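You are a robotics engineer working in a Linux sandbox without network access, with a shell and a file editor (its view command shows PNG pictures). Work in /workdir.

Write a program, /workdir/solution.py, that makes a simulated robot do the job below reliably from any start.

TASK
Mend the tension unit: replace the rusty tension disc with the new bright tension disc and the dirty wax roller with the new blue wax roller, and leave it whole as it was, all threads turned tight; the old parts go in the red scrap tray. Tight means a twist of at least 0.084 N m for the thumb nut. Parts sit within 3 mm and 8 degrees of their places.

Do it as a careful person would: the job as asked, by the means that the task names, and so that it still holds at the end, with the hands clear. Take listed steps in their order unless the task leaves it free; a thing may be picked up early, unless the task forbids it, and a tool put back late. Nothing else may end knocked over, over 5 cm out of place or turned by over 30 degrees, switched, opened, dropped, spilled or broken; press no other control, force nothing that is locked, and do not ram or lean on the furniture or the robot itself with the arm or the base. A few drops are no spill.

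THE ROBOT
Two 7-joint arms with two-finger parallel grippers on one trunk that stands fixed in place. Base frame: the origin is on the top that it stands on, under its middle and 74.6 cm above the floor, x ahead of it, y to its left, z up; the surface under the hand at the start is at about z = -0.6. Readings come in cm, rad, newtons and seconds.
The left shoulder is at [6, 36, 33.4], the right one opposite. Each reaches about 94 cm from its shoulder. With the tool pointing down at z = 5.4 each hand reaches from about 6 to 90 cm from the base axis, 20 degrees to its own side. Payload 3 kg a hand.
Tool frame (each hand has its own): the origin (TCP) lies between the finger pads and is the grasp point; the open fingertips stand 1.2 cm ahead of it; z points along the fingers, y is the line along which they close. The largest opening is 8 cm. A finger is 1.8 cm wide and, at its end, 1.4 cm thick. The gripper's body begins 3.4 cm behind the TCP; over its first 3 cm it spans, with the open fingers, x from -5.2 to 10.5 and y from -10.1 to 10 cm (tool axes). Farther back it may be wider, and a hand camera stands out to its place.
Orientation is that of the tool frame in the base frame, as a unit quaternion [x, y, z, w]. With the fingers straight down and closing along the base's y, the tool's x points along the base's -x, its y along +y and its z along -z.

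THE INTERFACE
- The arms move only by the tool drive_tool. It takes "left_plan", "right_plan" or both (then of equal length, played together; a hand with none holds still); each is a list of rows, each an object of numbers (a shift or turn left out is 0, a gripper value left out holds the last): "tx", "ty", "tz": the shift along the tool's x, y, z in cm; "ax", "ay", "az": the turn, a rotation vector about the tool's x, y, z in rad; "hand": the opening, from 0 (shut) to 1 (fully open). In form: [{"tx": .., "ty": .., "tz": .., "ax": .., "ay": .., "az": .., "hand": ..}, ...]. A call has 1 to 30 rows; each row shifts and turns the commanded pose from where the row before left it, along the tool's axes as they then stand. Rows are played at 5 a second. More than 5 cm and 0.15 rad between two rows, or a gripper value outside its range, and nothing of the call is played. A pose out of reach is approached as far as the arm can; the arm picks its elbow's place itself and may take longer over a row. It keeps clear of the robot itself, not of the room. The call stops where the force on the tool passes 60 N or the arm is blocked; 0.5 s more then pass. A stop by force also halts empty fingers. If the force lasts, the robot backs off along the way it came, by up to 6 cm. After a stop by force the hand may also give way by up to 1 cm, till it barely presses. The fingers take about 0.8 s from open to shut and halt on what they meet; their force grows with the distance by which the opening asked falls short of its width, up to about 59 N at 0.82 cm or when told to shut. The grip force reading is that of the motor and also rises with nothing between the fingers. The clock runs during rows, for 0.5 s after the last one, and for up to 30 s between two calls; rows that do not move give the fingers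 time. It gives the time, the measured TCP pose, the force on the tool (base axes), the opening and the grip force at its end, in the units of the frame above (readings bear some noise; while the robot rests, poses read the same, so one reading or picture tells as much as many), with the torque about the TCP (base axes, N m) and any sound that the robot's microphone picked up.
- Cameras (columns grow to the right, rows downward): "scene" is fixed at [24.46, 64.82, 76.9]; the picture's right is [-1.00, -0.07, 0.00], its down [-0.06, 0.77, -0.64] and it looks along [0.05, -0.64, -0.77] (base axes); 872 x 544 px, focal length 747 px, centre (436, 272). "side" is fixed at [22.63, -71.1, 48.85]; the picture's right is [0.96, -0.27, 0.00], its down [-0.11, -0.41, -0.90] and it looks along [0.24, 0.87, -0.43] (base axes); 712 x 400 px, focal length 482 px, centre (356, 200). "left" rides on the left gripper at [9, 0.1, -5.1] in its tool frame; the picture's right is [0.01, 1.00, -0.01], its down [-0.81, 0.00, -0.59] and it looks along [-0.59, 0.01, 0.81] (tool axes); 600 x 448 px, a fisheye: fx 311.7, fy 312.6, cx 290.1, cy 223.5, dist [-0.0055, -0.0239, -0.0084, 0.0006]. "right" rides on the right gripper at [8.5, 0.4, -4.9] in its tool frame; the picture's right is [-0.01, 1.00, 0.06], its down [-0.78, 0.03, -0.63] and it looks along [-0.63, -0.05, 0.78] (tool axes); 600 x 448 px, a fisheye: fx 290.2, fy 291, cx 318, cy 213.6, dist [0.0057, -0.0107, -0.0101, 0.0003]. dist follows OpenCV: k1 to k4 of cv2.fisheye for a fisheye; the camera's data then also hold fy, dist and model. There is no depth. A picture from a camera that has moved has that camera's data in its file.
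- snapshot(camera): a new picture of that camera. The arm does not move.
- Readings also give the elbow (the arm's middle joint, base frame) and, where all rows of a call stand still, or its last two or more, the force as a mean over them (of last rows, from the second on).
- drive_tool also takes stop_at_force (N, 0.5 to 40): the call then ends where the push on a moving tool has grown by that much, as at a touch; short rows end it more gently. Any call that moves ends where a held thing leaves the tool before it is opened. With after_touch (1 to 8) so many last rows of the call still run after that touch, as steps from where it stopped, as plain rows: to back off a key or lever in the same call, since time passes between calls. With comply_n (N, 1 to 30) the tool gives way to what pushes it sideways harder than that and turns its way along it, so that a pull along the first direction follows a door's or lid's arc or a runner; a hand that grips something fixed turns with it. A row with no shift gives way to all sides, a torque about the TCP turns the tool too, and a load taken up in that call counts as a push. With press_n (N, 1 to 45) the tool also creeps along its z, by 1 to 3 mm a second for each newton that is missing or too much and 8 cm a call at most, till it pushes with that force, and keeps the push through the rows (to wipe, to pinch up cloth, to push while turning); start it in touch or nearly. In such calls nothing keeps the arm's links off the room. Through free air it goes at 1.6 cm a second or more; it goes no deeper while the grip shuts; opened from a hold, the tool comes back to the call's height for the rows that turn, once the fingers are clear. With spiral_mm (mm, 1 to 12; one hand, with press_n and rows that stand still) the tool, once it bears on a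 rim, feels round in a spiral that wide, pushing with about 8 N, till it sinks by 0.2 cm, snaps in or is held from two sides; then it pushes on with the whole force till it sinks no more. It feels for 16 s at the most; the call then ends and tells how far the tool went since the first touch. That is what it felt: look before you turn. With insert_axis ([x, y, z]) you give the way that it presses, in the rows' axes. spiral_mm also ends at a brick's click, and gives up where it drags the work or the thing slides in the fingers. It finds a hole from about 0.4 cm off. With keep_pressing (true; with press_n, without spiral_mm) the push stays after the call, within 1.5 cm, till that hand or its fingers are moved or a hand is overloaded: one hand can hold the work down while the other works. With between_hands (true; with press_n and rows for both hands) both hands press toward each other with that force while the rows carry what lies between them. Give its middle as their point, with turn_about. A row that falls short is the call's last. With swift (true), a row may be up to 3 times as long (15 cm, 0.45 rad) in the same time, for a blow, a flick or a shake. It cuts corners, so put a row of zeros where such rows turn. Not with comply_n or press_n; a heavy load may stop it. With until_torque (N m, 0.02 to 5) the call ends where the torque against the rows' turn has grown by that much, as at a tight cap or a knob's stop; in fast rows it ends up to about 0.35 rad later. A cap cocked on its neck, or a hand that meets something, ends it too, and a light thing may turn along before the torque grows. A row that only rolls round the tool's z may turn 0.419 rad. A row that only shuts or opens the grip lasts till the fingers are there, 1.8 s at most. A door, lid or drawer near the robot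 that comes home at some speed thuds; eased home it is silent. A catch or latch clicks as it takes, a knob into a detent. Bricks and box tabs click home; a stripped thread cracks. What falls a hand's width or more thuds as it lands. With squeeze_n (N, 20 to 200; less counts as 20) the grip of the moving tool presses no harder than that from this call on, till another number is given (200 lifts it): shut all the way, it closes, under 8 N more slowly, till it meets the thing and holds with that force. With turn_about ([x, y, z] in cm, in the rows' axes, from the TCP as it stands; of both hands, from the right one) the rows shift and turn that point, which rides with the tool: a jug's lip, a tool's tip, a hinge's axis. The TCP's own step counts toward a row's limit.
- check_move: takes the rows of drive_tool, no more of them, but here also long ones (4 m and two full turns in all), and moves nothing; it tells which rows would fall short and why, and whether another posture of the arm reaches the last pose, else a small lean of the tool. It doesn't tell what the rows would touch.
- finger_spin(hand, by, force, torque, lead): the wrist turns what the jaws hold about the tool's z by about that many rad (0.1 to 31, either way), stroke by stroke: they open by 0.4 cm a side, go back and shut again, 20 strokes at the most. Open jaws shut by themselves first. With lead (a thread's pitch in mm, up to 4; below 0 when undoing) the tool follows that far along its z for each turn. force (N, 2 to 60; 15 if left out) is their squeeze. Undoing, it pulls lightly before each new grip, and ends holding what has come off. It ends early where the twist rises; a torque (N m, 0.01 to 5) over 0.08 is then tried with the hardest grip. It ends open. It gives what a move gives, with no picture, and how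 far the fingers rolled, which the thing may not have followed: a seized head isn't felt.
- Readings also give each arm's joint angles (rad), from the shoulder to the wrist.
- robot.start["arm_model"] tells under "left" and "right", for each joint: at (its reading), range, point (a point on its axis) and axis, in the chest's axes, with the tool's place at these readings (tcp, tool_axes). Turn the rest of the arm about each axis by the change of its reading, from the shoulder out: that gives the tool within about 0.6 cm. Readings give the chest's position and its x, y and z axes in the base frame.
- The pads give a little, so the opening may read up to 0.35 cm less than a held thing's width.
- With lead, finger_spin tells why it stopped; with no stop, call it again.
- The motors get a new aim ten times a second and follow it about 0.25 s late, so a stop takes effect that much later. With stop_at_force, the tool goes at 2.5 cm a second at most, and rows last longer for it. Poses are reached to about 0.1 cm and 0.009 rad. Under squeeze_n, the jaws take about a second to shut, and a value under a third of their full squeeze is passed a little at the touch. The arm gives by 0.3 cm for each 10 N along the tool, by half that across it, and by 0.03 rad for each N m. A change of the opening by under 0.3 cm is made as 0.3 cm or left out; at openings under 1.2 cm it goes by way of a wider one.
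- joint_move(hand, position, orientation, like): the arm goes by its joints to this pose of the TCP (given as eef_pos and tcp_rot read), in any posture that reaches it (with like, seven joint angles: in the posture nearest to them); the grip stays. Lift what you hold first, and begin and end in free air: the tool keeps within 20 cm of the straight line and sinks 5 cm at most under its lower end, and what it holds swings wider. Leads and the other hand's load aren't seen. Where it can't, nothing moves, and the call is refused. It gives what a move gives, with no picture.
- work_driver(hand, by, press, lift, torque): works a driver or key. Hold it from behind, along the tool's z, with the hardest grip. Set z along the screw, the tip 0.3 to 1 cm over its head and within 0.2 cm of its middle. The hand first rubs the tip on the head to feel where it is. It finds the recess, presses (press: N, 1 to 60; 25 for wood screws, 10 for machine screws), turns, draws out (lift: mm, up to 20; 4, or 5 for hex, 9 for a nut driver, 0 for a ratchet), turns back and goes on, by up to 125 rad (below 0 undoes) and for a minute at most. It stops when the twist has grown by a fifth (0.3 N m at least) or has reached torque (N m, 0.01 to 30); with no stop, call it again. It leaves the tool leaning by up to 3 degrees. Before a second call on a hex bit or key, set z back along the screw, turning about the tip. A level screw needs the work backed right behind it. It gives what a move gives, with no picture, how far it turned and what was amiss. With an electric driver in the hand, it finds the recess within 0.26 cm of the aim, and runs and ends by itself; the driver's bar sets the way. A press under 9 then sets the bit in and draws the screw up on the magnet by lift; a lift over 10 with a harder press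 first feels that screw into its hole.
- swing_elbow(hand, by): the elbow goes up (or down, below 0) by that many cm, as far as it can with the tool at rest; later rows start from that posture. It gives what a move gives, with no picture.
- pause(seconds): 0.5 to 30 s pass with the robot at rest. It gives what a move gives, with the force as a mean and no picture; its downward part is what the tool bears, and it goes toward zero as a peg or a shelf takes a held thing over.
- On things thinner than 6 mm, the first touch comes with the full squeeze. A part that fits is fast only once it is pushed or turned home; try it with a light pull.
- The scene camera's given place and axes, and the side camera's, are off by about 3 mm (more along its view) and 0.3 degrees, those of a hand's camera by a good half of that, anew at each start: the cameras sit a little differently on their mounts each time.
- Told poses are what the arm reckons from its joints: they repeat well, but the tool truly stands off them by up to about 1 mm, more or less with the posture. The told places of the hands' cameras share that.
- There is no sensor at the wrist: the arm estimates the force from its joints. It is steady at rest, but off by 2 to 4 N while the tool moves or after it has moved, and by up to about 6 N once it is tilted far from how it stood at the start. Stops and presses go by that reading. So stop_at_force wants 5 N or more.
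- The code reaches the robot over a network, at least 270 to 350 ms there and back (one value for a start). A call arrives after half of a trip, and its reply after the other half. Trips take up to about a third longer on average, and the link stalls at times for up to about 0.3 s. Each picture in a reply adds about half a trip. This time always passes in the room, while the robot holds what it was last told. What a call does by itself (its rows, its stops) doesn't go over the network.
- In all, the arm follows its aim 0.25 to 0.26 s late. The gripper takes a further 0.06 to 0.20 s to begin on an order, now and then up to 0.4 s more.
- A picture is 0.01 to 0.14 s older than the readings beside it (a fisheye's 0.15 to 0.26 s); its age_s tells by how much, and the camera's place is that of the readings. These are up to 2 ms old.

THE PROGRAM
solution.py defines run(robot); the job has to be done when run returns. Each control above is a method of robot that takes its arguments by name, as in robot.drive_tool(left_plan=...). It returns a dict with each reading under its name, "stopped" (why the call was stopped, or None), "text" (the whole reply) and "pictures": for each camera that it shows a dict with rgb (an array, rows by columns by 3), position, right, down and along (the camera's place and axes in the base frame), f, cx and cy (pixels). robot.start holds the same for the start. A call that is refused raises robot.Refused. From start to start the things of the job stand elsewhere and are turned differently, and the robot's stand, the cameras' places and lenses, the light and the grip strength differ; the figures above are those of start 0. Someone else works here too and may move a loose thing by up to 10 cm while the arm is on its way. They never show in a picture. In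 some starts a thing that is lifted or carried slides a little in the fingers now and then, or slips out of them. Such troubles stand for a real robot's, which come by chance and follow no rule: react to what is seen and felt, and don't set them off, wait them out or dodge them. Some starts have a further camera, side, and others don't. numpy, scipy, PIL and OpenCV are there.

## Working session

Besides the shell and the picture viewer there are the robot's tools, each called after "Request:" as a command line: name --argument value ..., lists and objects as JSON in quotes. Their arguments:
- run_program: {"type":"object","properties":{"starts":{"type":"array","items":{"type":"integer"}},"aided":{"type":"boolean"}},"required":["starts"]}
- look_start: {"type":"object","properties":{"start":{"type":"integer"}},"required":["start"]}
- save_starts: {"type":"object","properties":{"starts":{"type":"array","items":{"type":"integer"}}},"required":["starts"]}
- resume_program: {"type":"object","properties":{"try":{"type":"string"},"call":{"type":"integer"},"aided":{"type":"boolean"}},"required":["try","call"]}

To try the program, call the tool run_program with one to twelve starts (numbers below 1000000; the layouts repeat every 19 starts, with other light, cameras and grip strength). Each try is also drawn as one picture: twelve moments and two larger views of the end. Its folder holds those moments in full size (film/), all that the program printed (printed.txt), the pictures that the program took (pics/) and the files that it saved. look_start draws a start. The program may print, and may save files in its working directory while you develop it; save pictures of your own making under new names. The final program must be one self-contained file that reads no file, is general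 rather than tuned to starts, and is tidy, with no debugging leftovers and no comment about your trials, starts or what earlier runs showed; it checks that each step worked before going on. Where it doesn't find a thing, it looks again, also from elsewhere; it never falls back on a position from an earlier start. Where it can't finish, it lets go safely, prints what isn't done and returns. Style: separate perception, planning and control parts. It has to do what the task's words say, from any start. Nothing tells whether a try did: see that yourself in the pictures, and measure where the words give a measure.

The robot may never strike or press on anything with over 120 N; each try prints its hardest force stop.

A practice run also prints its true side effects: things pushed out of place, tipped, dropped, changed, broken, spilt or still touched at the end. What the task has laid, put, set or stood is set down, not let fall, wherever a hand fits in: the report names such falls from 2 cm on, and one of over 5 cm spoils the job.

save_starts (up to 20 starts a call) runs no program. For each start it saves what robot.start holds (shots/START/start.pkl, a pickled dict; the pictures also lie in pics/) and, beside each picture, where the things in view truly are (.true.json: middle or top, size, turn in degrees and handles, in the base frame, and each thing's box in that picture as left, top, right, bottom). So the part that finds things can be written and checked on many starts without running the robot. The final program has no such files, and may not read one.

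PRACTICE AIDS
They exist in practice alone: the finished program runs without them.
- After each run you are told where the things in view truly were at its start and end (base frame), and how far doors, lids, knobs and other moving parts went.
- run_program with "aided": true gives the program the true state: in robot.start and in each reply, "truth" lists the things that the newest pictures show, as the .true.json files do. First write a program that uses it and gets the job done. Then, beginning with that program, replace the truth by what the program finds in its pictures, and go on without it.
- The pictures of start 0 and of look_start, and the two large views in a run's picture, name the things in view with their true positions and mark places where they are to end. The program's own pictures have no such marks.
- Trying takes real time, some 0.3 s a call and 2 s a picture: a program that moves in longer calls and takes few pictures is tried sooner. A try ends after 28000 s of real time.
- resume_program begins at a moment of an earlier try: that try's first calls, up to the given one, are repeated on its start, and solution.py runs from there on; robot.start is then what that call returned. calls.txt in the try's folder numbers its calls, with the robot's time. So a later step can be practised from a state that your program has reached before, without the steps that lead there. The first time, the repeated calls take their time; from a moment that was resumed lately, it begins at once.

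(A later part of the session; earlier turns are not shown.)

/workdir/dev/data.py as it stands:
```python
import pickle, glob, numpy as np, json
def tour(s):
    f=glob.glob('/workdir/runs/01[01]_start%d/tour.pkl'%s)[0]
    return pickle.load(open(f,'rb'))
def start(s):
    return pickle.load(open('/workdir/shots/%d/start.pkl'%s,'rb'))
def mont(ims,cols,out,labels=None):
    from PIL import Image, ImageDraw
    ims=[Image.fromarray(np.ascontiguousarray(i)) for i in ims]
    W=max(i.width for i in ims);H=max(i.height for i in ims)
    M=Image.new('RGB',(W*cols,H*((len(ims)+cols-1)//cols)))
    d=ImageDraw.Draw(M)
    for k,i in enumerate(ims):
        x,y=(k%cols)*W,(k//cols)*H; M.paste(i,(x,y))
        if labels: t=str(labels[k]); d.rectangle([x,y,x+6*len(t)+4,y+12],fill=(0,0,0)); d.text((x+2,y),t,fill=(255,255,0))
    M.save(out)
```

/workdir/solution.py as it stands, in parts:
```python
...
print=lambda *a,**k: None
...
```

View /workdir/v/t.png

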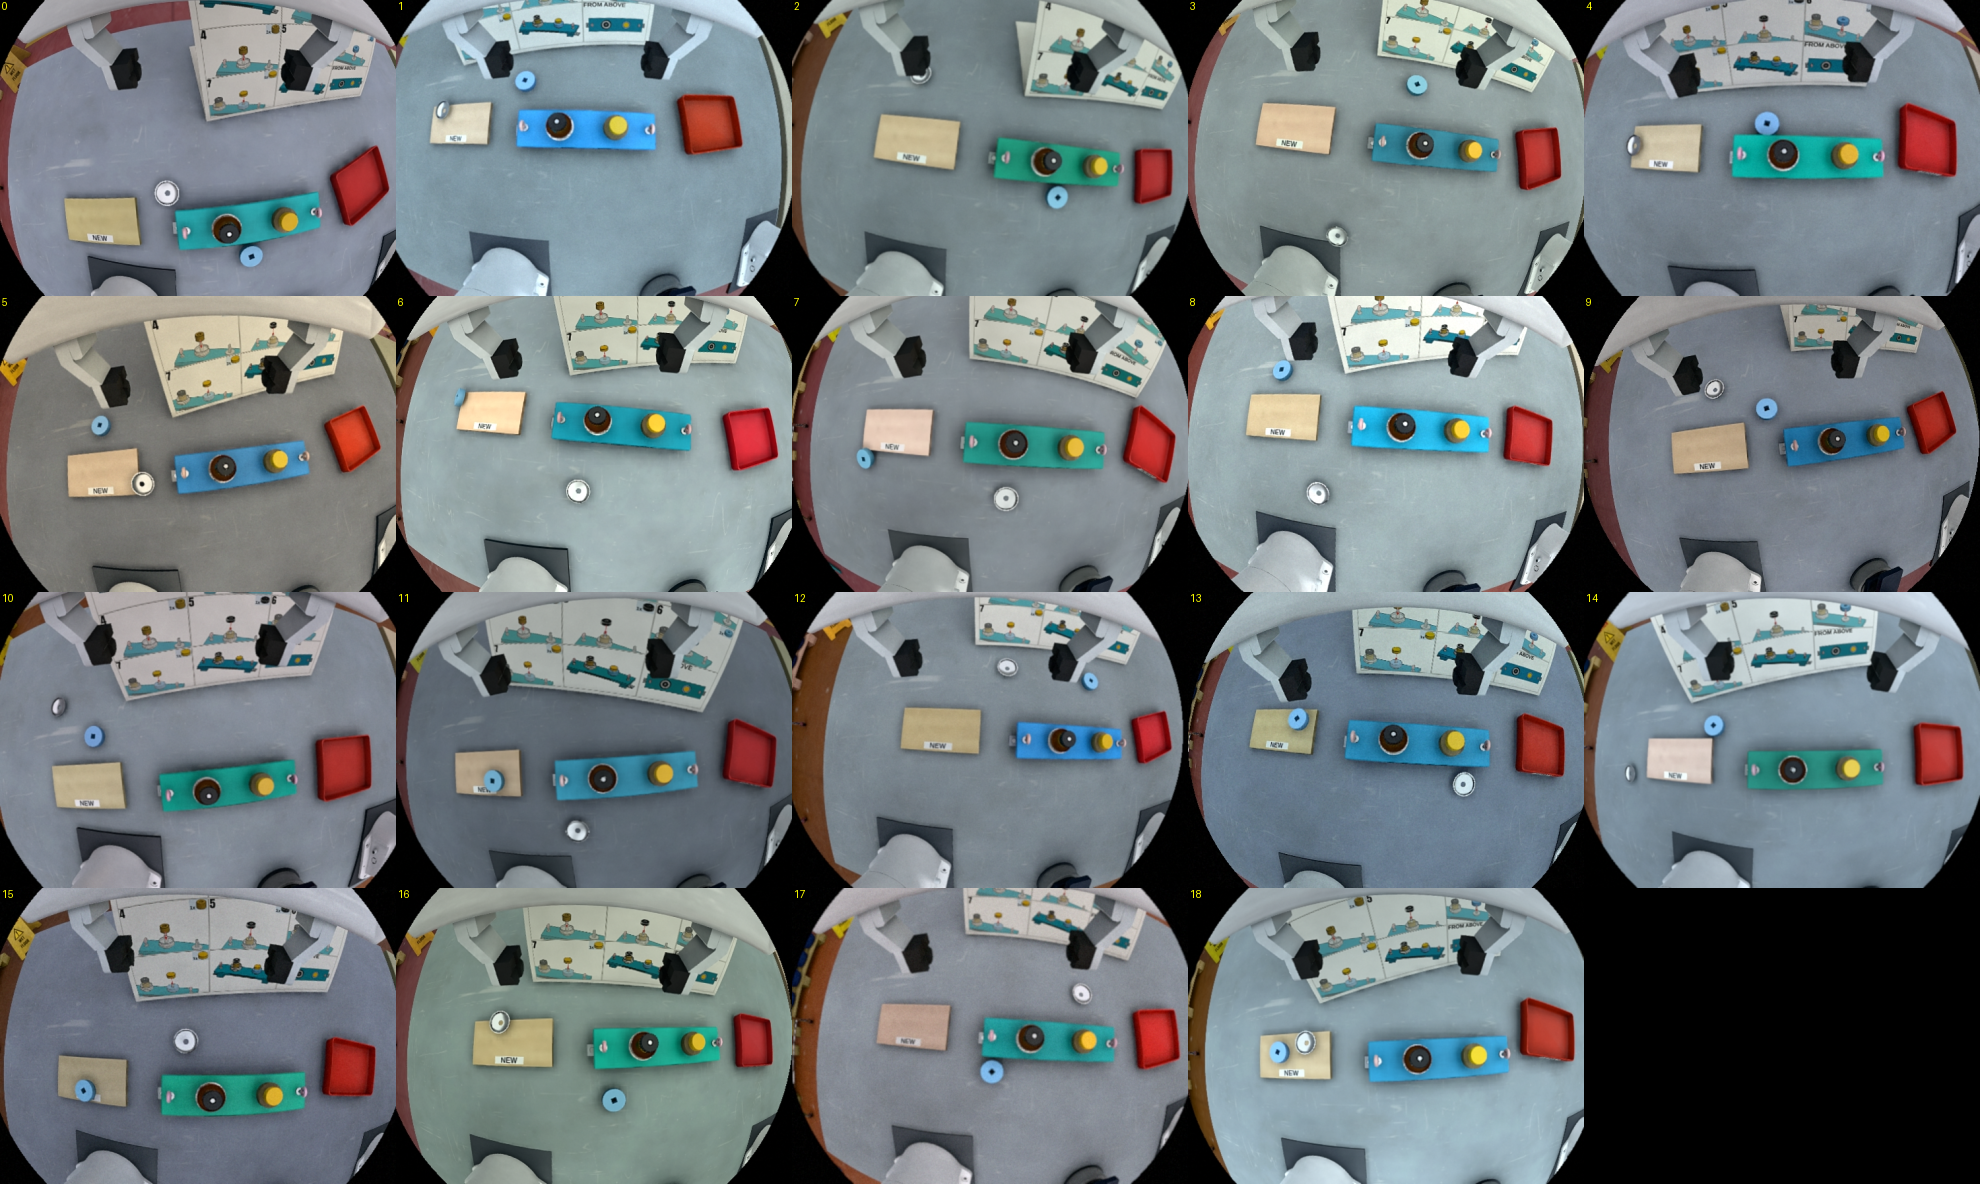

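```bash
cd /workdir && cat > dev/cam.py <<'EOF'
import numpy as np, cv2
def project(pic,P):
    d=np.asarray(P,float)-pic['position']
    x,y,z=d@pic['right'],d@pic['down'],d@pic['along']
    if pic.get('model')=='fisheye':
        r=np.hypot(x,y); th=np.arctan2(r,z); k=pic['dist']
        td=th*(1+k[0]*th**2+k[1]*th**4+k[2]*th**6+k[3]*th**8)/np.maximum(r,1e-9)
        return np.stack([pic['cx']+pic['f']*x*td,pic['cy']+pic['fy']*y*td],-1)
    return np.stack([pic['cx']+pic['f']*x/z,pic['cy']+pic['f']*y/z],-1)
def crop(pic,P,half,out):
    u,v=project(pic,P); s=out/(2*half)
    M=np.array([[-s,0,out/2+s*u],[0,-s,out/2+s*v]])
    return cv2.warpAffine(pic['rgb'],M,(out,out),flags=cv2.INTER_CUBIC)
EOF
python - <<'EOF'
import sys; sys.path.insert(0,'dev')
from data import *; from cam import *
from scipy.spatial.transform import Rotation as Rot
ims=[];lab=[]
for s in range(19):
    d=tour(s); T=d['truth']
    out=[]
    for l in d['log'][:2]:
        h=l['hand']; R=Rot.from_quat(l['read'][h+'_tcp_rot']).as_matrix(); p=l['pic']
        out.append((np.round(R.T@(p['position']-l['read'][h+'_eef_pos']),1).tolist(),np.round(R.T@p['along'],2).tolist()))
    print(s,out,T['bright tension disc']['tilt'],T['blue wax roller']['tilt'],T['bright tension disc']['size'],T['blue wax roller']['size'],T['thumb nut']['size'])
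    for l in d['log']:
        if l['tag'] in T:
            ims.append(crop(l['pic'],T[l['tag']]['centre'],70,160)); lab.append(s)
mont(ims,12,'v/t.png',lab)
EOF
```

```text
0 [([8.9, 0.2, -5.0], [-0.59, 0.01, 0.81]), ([8.4, 0.4, -4.9], [-0.63, -0.05, 0.78])] 0 0 [4.4, 4.4, 1.0] [4.2, 4.2, 1.5] [2.8, 2.8, 1.2]
1 [([9.1, -0.2, -5.3], [-0.51, -0.03, 0.86]), ([9.1, 0.2, -5.4], [-0.57, -0.0, 0.82])] 0 0 [4.5, 4.5, 1.0] [4.3, 4.3, 1.6] [2.8, 2.8, 1.2]
2 [([8.7, 0.6, -5.1], [-0.55, -0.01, 0.84]), ([8.8, -0.4, -5.0], [-0.57, -0.0, 0.82])] 0 0 [4.5, 4.5, 1.0] [4.3, 4.3, 1.6] [2.8, 2.8, 1.2]
3 [([8.7, 0.1, -5.4], [-0.52, -0.06, 0.85]), ([8.4, -0.1, -4.8], [-0.63, 0.03, 0.78])] 0 0 [4.3, 4.3, 0.9] [4.1, 4.1, 1.5] [2.7, 2.7, 1.1]
4 [([8.6, 0.2, -4.8], [-0.56, -0.06, 0.82]), ([9.0, -0.5, -5.0], [-0.52, -0.06, 0.85])] 0 0 [4.6, 4.6, 1.0] [4.4, 4.4, 1.6] [2.9, 2.9, 1.2]
5 [([8.8, 0.5, -5.0], [-0.63, -0.05, 0.78]), ([8.8, 0.2, -5.4], [-0.52, -0.03, 0.85])] 30 0 [4.4, 4.4, 1.0] [4.2, 4.2, 1.5] [2.8, 2.8, 1.2]
6 [([9.1, -0.4, -5.1], [-0.55, 0.02, 0.84]), ([9.0, 0.1, -4.9], [-0.56, 0.07, 0.82])] 0 35 [4.4, 4.4, 1.0] [4.2, 4.2, 1.5] [2.8, 2.8, 1.2]
7 [([8.3, 0.3, -5.0], [-0.49, 0.03, 0.87]), ([8.3, 0.2, -5.1], [-0.6, -0.06, 0.8])] 0 18 [4.6, 4.6, 1.0] [4.4, 4.4, 1.6] [2.9, 2.9, 1.2]
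8 [([8.9, 0.1, -5.3], [-0.51, -0.04, 0.86]), ([8.7, 0.6, -5.1], [-0.63, 0.02, 0.78])] 0 0 [4.6, 4.6, 1.0] [4.4, 4.4, 1.6] [2.9, 2.9, 1.2]
9 [([8.5, -0.3, -5.1], [-0.54, -0.02, 0.84]), ([8.7, -0.5, -4.9], [-0.54, 0.04, 0.84])] 0 0 [4.4, 4.4, 1.0] [4.2, 4.2, 1.5] [2.8, 2.8, 1.2]
10 [([8.8, -0.4, -4.9], [-0.51, -0.06, 0.86]), ([8.1, 0.0, -5.0], [-0.51, 0.03, 0.86])] 0 0 [4.3, 4.3, 0.9] [4.2, 4.2, 1.5] [2.7, 2.7, 1.1]
11 [([8.8, -0.5, -5.1], [-0.57, -0.03, 0.82]), ([9.1, -0.4, -5.2], [-0.55, -0.06, 0.84])] 0 0 [4.4, 4.4, 1.0] [4.2, 4.2, 1.5] [2.8, 2.8, 1.2]
12 [([8.3, -0.1, -5.2], [-0.54, 0.02, 0.84]), ([8.1, 0.1, -4.9], [-0.61, 0.05, 0.79])] 0 0 [4.5, 4.5, 1.0] [4.3, 4.3, 1.6] [2.8, 2.8, 1.2]
13 [([8.1, -0.6, -4.9], [-0.6, 0.01, 0.8]), ([8.8, 0.6, -5.4], [-0.52, 0.0, 0.86])] 0 0 [4.5, 4.5, 1.0] [4.3, 4.3, 1.6] [2.8, 2.8, 1.2]
14 [([8.7, 0.6, -4.9], [-0.59, 0.04, 0.81]), ([8.7, 0.3, -5.3], [-0.58, 0.0, 0.81])] 0 0 [4.3, 4.3, 0.9] [4.1, 4.1, 1.5] [2.7, 2.7, 1.1]
15 [([9.3, -0.3, -5.3], [-0.6, 0.01, 0.8]), ([8.4, 0.5, -5.0], [-0.54, -0.07, 0.84])] 0 0 [4.5, 4.5, 1.0] [4.3, 4.3, 1.6] [2.8, 2.8, 1.2]
16 [([8.4, 0.0, -5.2], [-0.59, 0.0, 0.8]), ([8.4, -0.2, -5.4], [-0.49, 0.07, 0.87])] 0 0 [4.4, 4.4, 1.0] [4.3, 4.3, 1.5] [2.8, 2.8, 1.2]
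17 [([8.6, -0.1, -4.9], [-0.55, 0.04, 0.83]), ([9.2, -0.4, -5.5], [-0.55, 0.05, 0.84])] 0 0 [4.5, 4.5, 1.0] [4.3, 4.3, 1.6] [2.8, 2.8, 1.2]
18 [([9.1, -0.2, -5.3], [-0.53, 0.03, 0.85]), ([8.5, 0.6, -4.9], [-0.51, 0.03, 0.86])] 0 0 [4.4, 4.4, 1.0] [4.2, 4.2, 1.5] [2.8, 2.8, 1.2]
```

View /workdir/v/t.png

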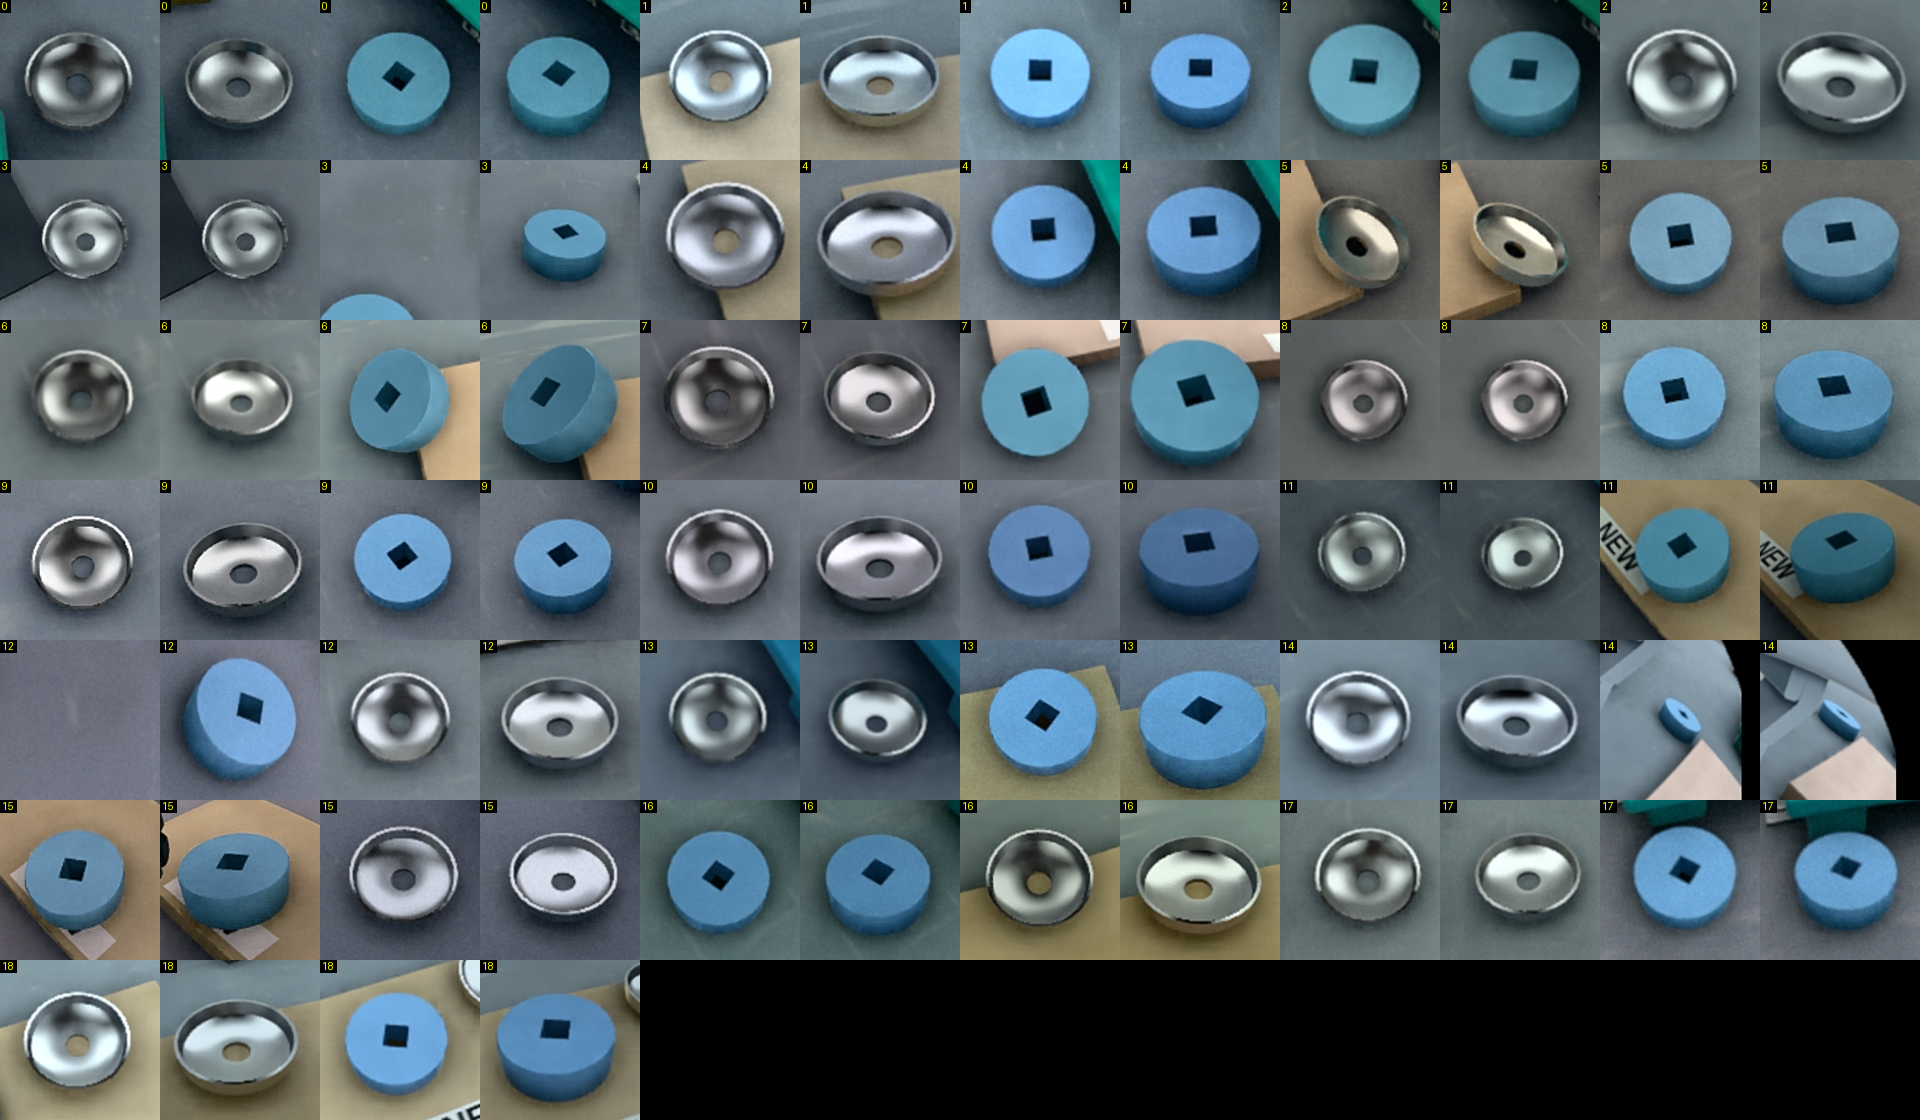

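```bash
cd /workdir && cat >> dev/data.py <<'EOF'
def loadpic(f):
    from PIL import Image
    p=json.load(open(f.replace('.png','.json'))); p={k:(np.array(v) if isinstance(v,list) else v) for k,v in p.items()}
    p['rgb']=np.array(Image.open(f).convert('RGB')); return p
EOF
python - <<'EOF'
import sys; sys.path.insert(0,'dev')
from data import *; from cam import *
ims=[];lab=[]
for s in (1,8,16):
    d=tour(s); T=d['truth']
    L=[l for l in d['log'] if l['hand']=='right']
    c=[l for l in L if l['tag']=='cap']; n=[l for l in L if l['tag']=='nut']
    ims+= [crop(n[0]['pic'],T['tension weight']['centre'],75,480),crop(n[-1]['pic'],T['tension weight']['centre'],60,480),crop(c[1]['pic'],np.array(T['retaining cap']['centre'])-[0,0,.7],75,480)]
    l=[l for l in d['log'] if l['tag']=='bright tension disc'][-1]
    ims.append(crop(l['pic'],T[l['tag']]['centre'],70,480))
mont(ims,4,'v/t.png')
print(open('runs/005_start0/pics/'+sorted(__import__('os').listdir('runs/005_start0/pics'))[10]).read()[:600])
EOF
ls runs/005_start0/pics/*.png runs/006_start0/pics/*.png | sed 's/.*start0.pics.//' | tr '\n' ' '
```

```text
{"position": [16.4, 16.46, 11.66], "right": [-0.107, 0.9942, 0.0145], "down": [0.8021, 0.0776, 0.5922], "along": [0.5876, 0.0751, -0.8057], "f": 311.7, "cx": 290.1, "cy": 223.5, "fy": 312.6, "dist": [-0.0055, -0.0239, -0.0084, 0.0006], "model": "fisheye", "age_s": 0.199}
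041_left.png 045_left.png 047_left.png 051_left.png 053_left.png 055_left.png 057_left.png 061_left.png 064_left.png 066_left.png 070_left.png 072_left.png 075_left.png 077_left.png 080_left.png 083_left.png 086_left.png 090_left.png 092_left.png 104_left.png 106_left.png 109_left.png 112_left.png 114_left.png 118_left.png 121_left.png 123_left.png 125_left.png 128_left.png 131_left.png 133_left.png 137_left.png 139_left.png 141_left.png 144_left.png 146_left.png 148_left.png 150_left.png 154_left.png 158_left.png 165_left.png 168_left.png 170_left.png 172_left.png 177_left.png 180_left.png 182_left.png 184_left.png 187_left.png 190_left.png 192_left.png 194_left.png 200_left.png 202_left.png 204_left.png 206_left.png 209_left.png 212_left.png 214_left.png 216_left.png 222_left.png 224_left.png 226_left.png 228_left.png 231_left.png 234_left.png 236_left.png 238_left.png 244_left.png 246_left.png 248_left.png 252_left.png 255_left.png 258_left.png 260_left.png 263_left.png 268_left.png 270_left.png 272_left.png 
```

View /workdir/v/t.png

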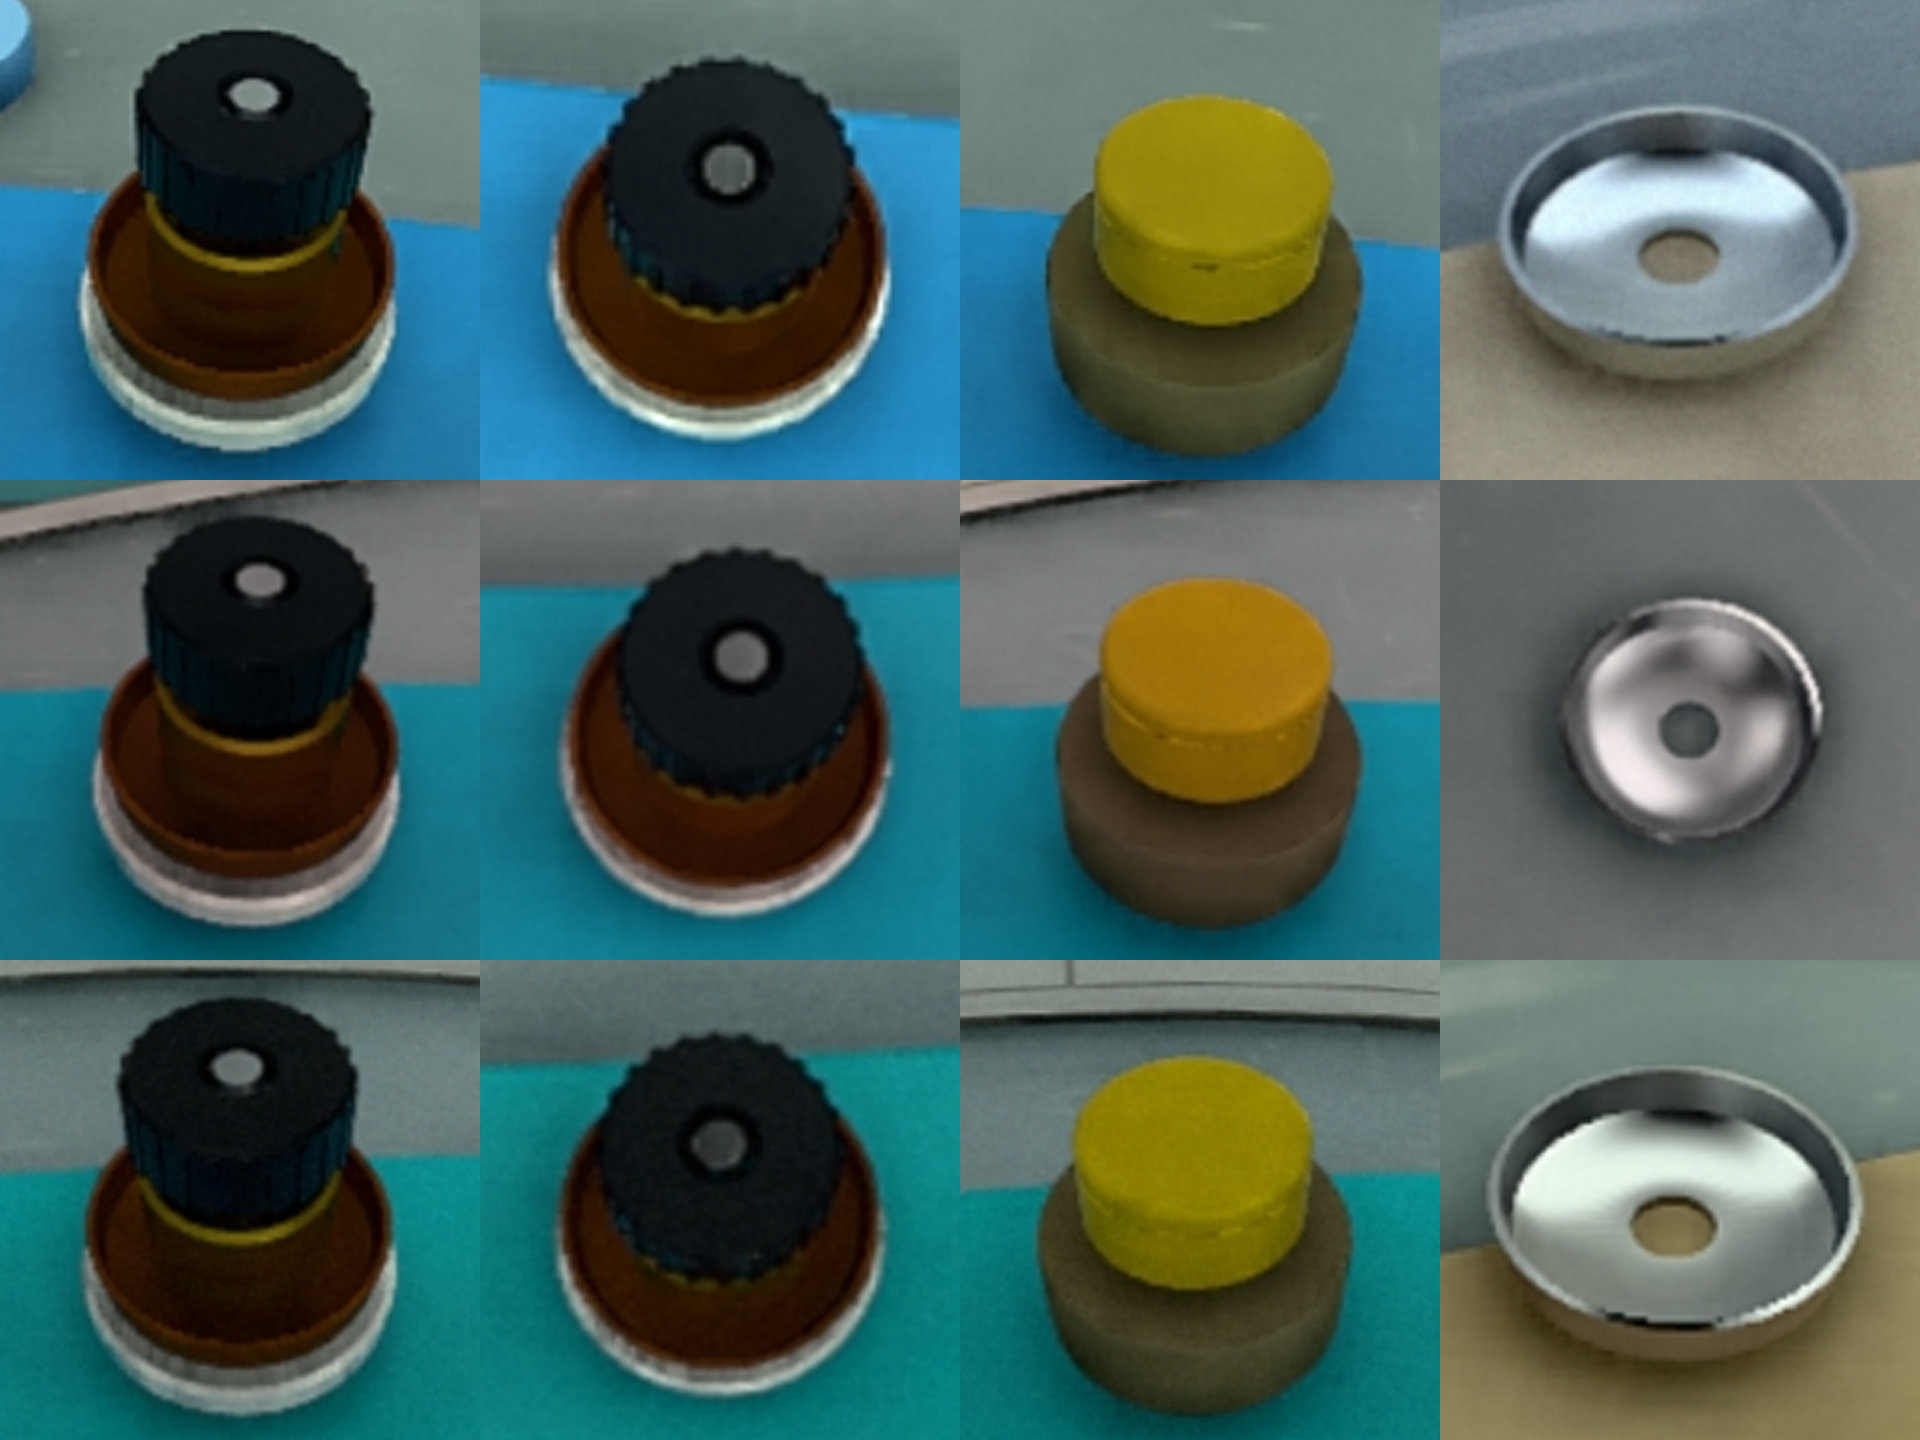

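```bash
cd /workdir && python - <<'EOF'
import sys; sys.path.insert(0,'dev')
from data import *; from cam import *
fs=sorted(glob.glob('runs/005_start0/pics/*.png'))+sorted(glob.glob('runs/006_start0/pics/*.png'))
ims=[];lab=[]
for f in fs:
    p=loadpic(f); ims.append(cv2.resize(p['rgb'][::-1,::-1][20:260,190:430],(160,160),interpolation=cv2.INTER_AREA)); lab.append(f[-12:-9])
mont(ims,12,'v/t.png',lab)
EOF
```

```text
(no output)
```

View /workdir/v/t.png

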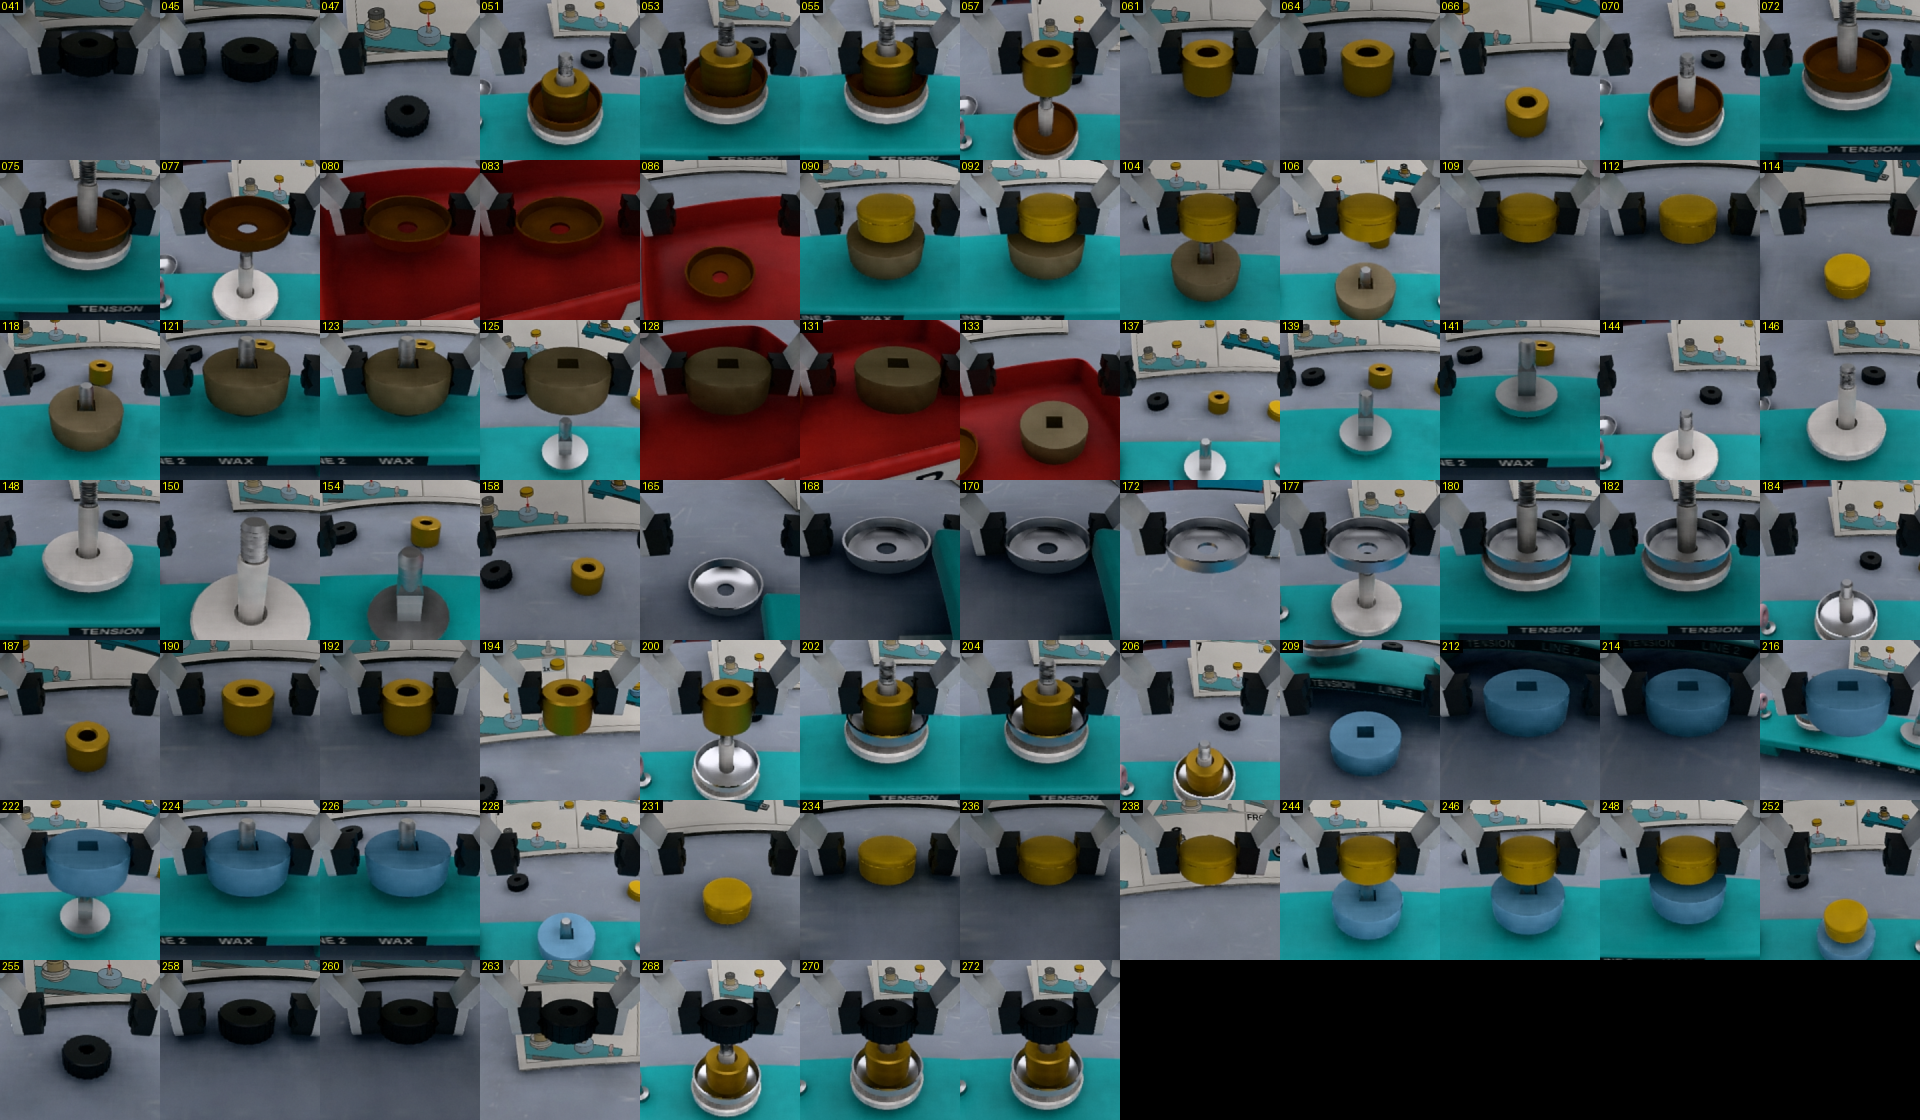

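```bash
cd /workdir && python - <<'EOF'
import sys; sys.path.insert(0,'dev')
from data import *; from cam import *
import collections
S=collections.defaultdict(list)
def feat(c):
    l=np.log(np.asarray(c,float)+6); return np.stack([l[...,0]-l[...,1],l[...,2]-l[...,1],np.log(np.mean(c,-1)+6)],-1)
def samp(p,P):
    uv=project(p,P).astype(np.float32).reshape(1,-1,2)
    return cv2.remap(p['rgb'],uv[...,0],uv[...,1],cv2.INTER_LINEAR)[0].astype(float)
a=np.linspace(0,6.28,16,endpoint=False); ring=np.c_[np.cos(a),np.sin(a),0*a]
X,Y=np.meshgrid(np.arange(18,50,1.),np.arange(-35,60,1.)); G=np.c_[X.ravel(),Y.ravel(),0*X.ravel()-0.5]
for s in range(19):
    d=tour(s); T=d['truth']; tab=[]
    for l in d['log'][2:]:
        p=l['pic']; c=p['rgb'][20:280:4,60:540:4].reshape(-1,3).astype(float); f=feat(c)
        m=np.zeros(3)
        for r in (0.45,0.25,0.12,0.08): m=np.median(f[(np.hypot(*(f[:,:2]-m[:2]).T)<r)&(f[:,2]>3.5)],0)
        if l['hand']=='right': tab.append(m)
        top=lambda n:np.r_[T[n]['centre'][:2],T[n]['foot_top_z'][1]]
        pts={'cap':top('retaining cap')+ring*.8,'nut':top('thumb nut')+ring*.9,'roller':top('blue wax roller')+ring*1.3,'dirty':top('dirty wax roller')+ring*1.85,'plate':(top('bed disc')+top('dirty wax roller'))/2-[0,0,1.2]+ring*.5,'tray':np.array(T['scrap']['top'])+ring*2,'disc':np.array(T['bright tension disc']['centre'])+ring*1.2}
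        for n,P in pts.items():
            v=P.mean(0)-p['position']; v/=np.linalg.norm(v)
            if v[2]>-0.72 or v@p['along']<0.7 or v@p['down']>0.15: continue
            if n=='roller' and s in (3,12,6,7): continue
            if n in('roller','disc') and l['tag'] in('nut','cap'): continue
            S[n].append(np.median(feat(samp(p,P)),0)-m)
    tab=np.array(tab); S['table']+=list(tab)
    if s in(1,8): print(s,np.round(tab.T,2))
for n,v in S.items():
    v=np.array(v); print(n,len(v)); 
    for k,t in enumerate('abl'): print('   ',t,np.round(np.percentile(v[:,k],[0,3,25,50,75,97,100]),2))
EOF
```

```text
1 [[-0.15 -0.15 -0.16 -0.16 -0.16 -0.16 -0.16 -0.16 -0.16]
 [-0.05 -0.04 -0.04 -0.04 -0.04 -0.05 -0.04 -0.04 -0.05]
 [ 4.84  4.84  4.81  4.71  4.76  4.78  4.87  4.74  4.91]]
8 [[-0.02 -0.02 -0.03 -0.03 -0.03 -0.03 -0.03 -0.03 -0.03 -0.03 -0.03]
 [-0.01 -0.01 -0.01 -0.01 -0.01 -0.01 -0.01 -0.01 -0.01 -0.01 -0.01]
 [ 4.9   4.89  4.78  4.81  4.76  4.8   4.86  4.75  4.8   4.69  4.77]]
tray 38
    a [1.04 1.08 1.18 1.27 1.34 1.47 1.51]
    b [-0.5  -0.5  -0.35 -0.19 -0.09  0.19  0.2 ]
    l [-0.48 -0.46 -0.39 -0.34 -0.28 -0.14 -0.08]
cap 157
    a [0.17 0.19 0.25 0.27 0.3  0.35 0.38]
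    b [-3.62 -3.3  -1.95 -1.59 -1.28 -1.04 -0.93]
    l [-0.15 -0.06  0.03  0.11  0.18  0.34  0.37]
nut 99
    a [-0.15 -0.14 -0.06 -0.02  0.01  0.04  0.06]
    b [-0.07 -0.06 -0.03  0.01  0.04  0.11  0.13]
    l [-1.87 -1.8  -1.47 -1.21 -0.96 -0.74 -0.71]
roller 49
    a [-0.42 -0.39 -0.32 -0.28 -0.25 -0.23 -0.22]
    b [0.07 0.07 0.1  0.16 0.18 0.23 0.25]
    l [0.11 0.12 0.21 0.28 0.32 0.41 0.46]
dirty 188
    a [0.09 0.13 0.17 0.19 0.21 0.25 0.28]
    b [-0.71 -0.61 -0.5  -0.44 -0.37 -0.29 -0.05]
    l [-0.79 -0.64 -0.42 -0.36 -0.25 -0.04  0.08]
plate 252
    a [-3.12 -2.99 -1.63 -1.23 -0.94 -0.76 -0.59]
    b [-0.34 -0.3  -0.14  0.11  0.21  0.35  0.39]
    l [-0.53 -0.43 -0.29 -0.21 -0.09  0.1   0.15]
disc 67
    a [-0.04 -0.    0.03  0.05  0.06  0.09  0.09]
    b [-0.1  -0.09 -0.07 -0.04 -0.02  0.01  0.02]
    l [-0.29 -0.13  0.2   0.41  0.52  0.74  0.85]
table 201
    a [-0.19 -0.19 -0.14 -0.11 -0.04  0.04  0.05]
    b [-0.05 -0.04  0.    0.05  0.07  0.13  0.13]
    l [4.27 4.5  4.74 4.8  4.89 5.01 5.1 ]
```

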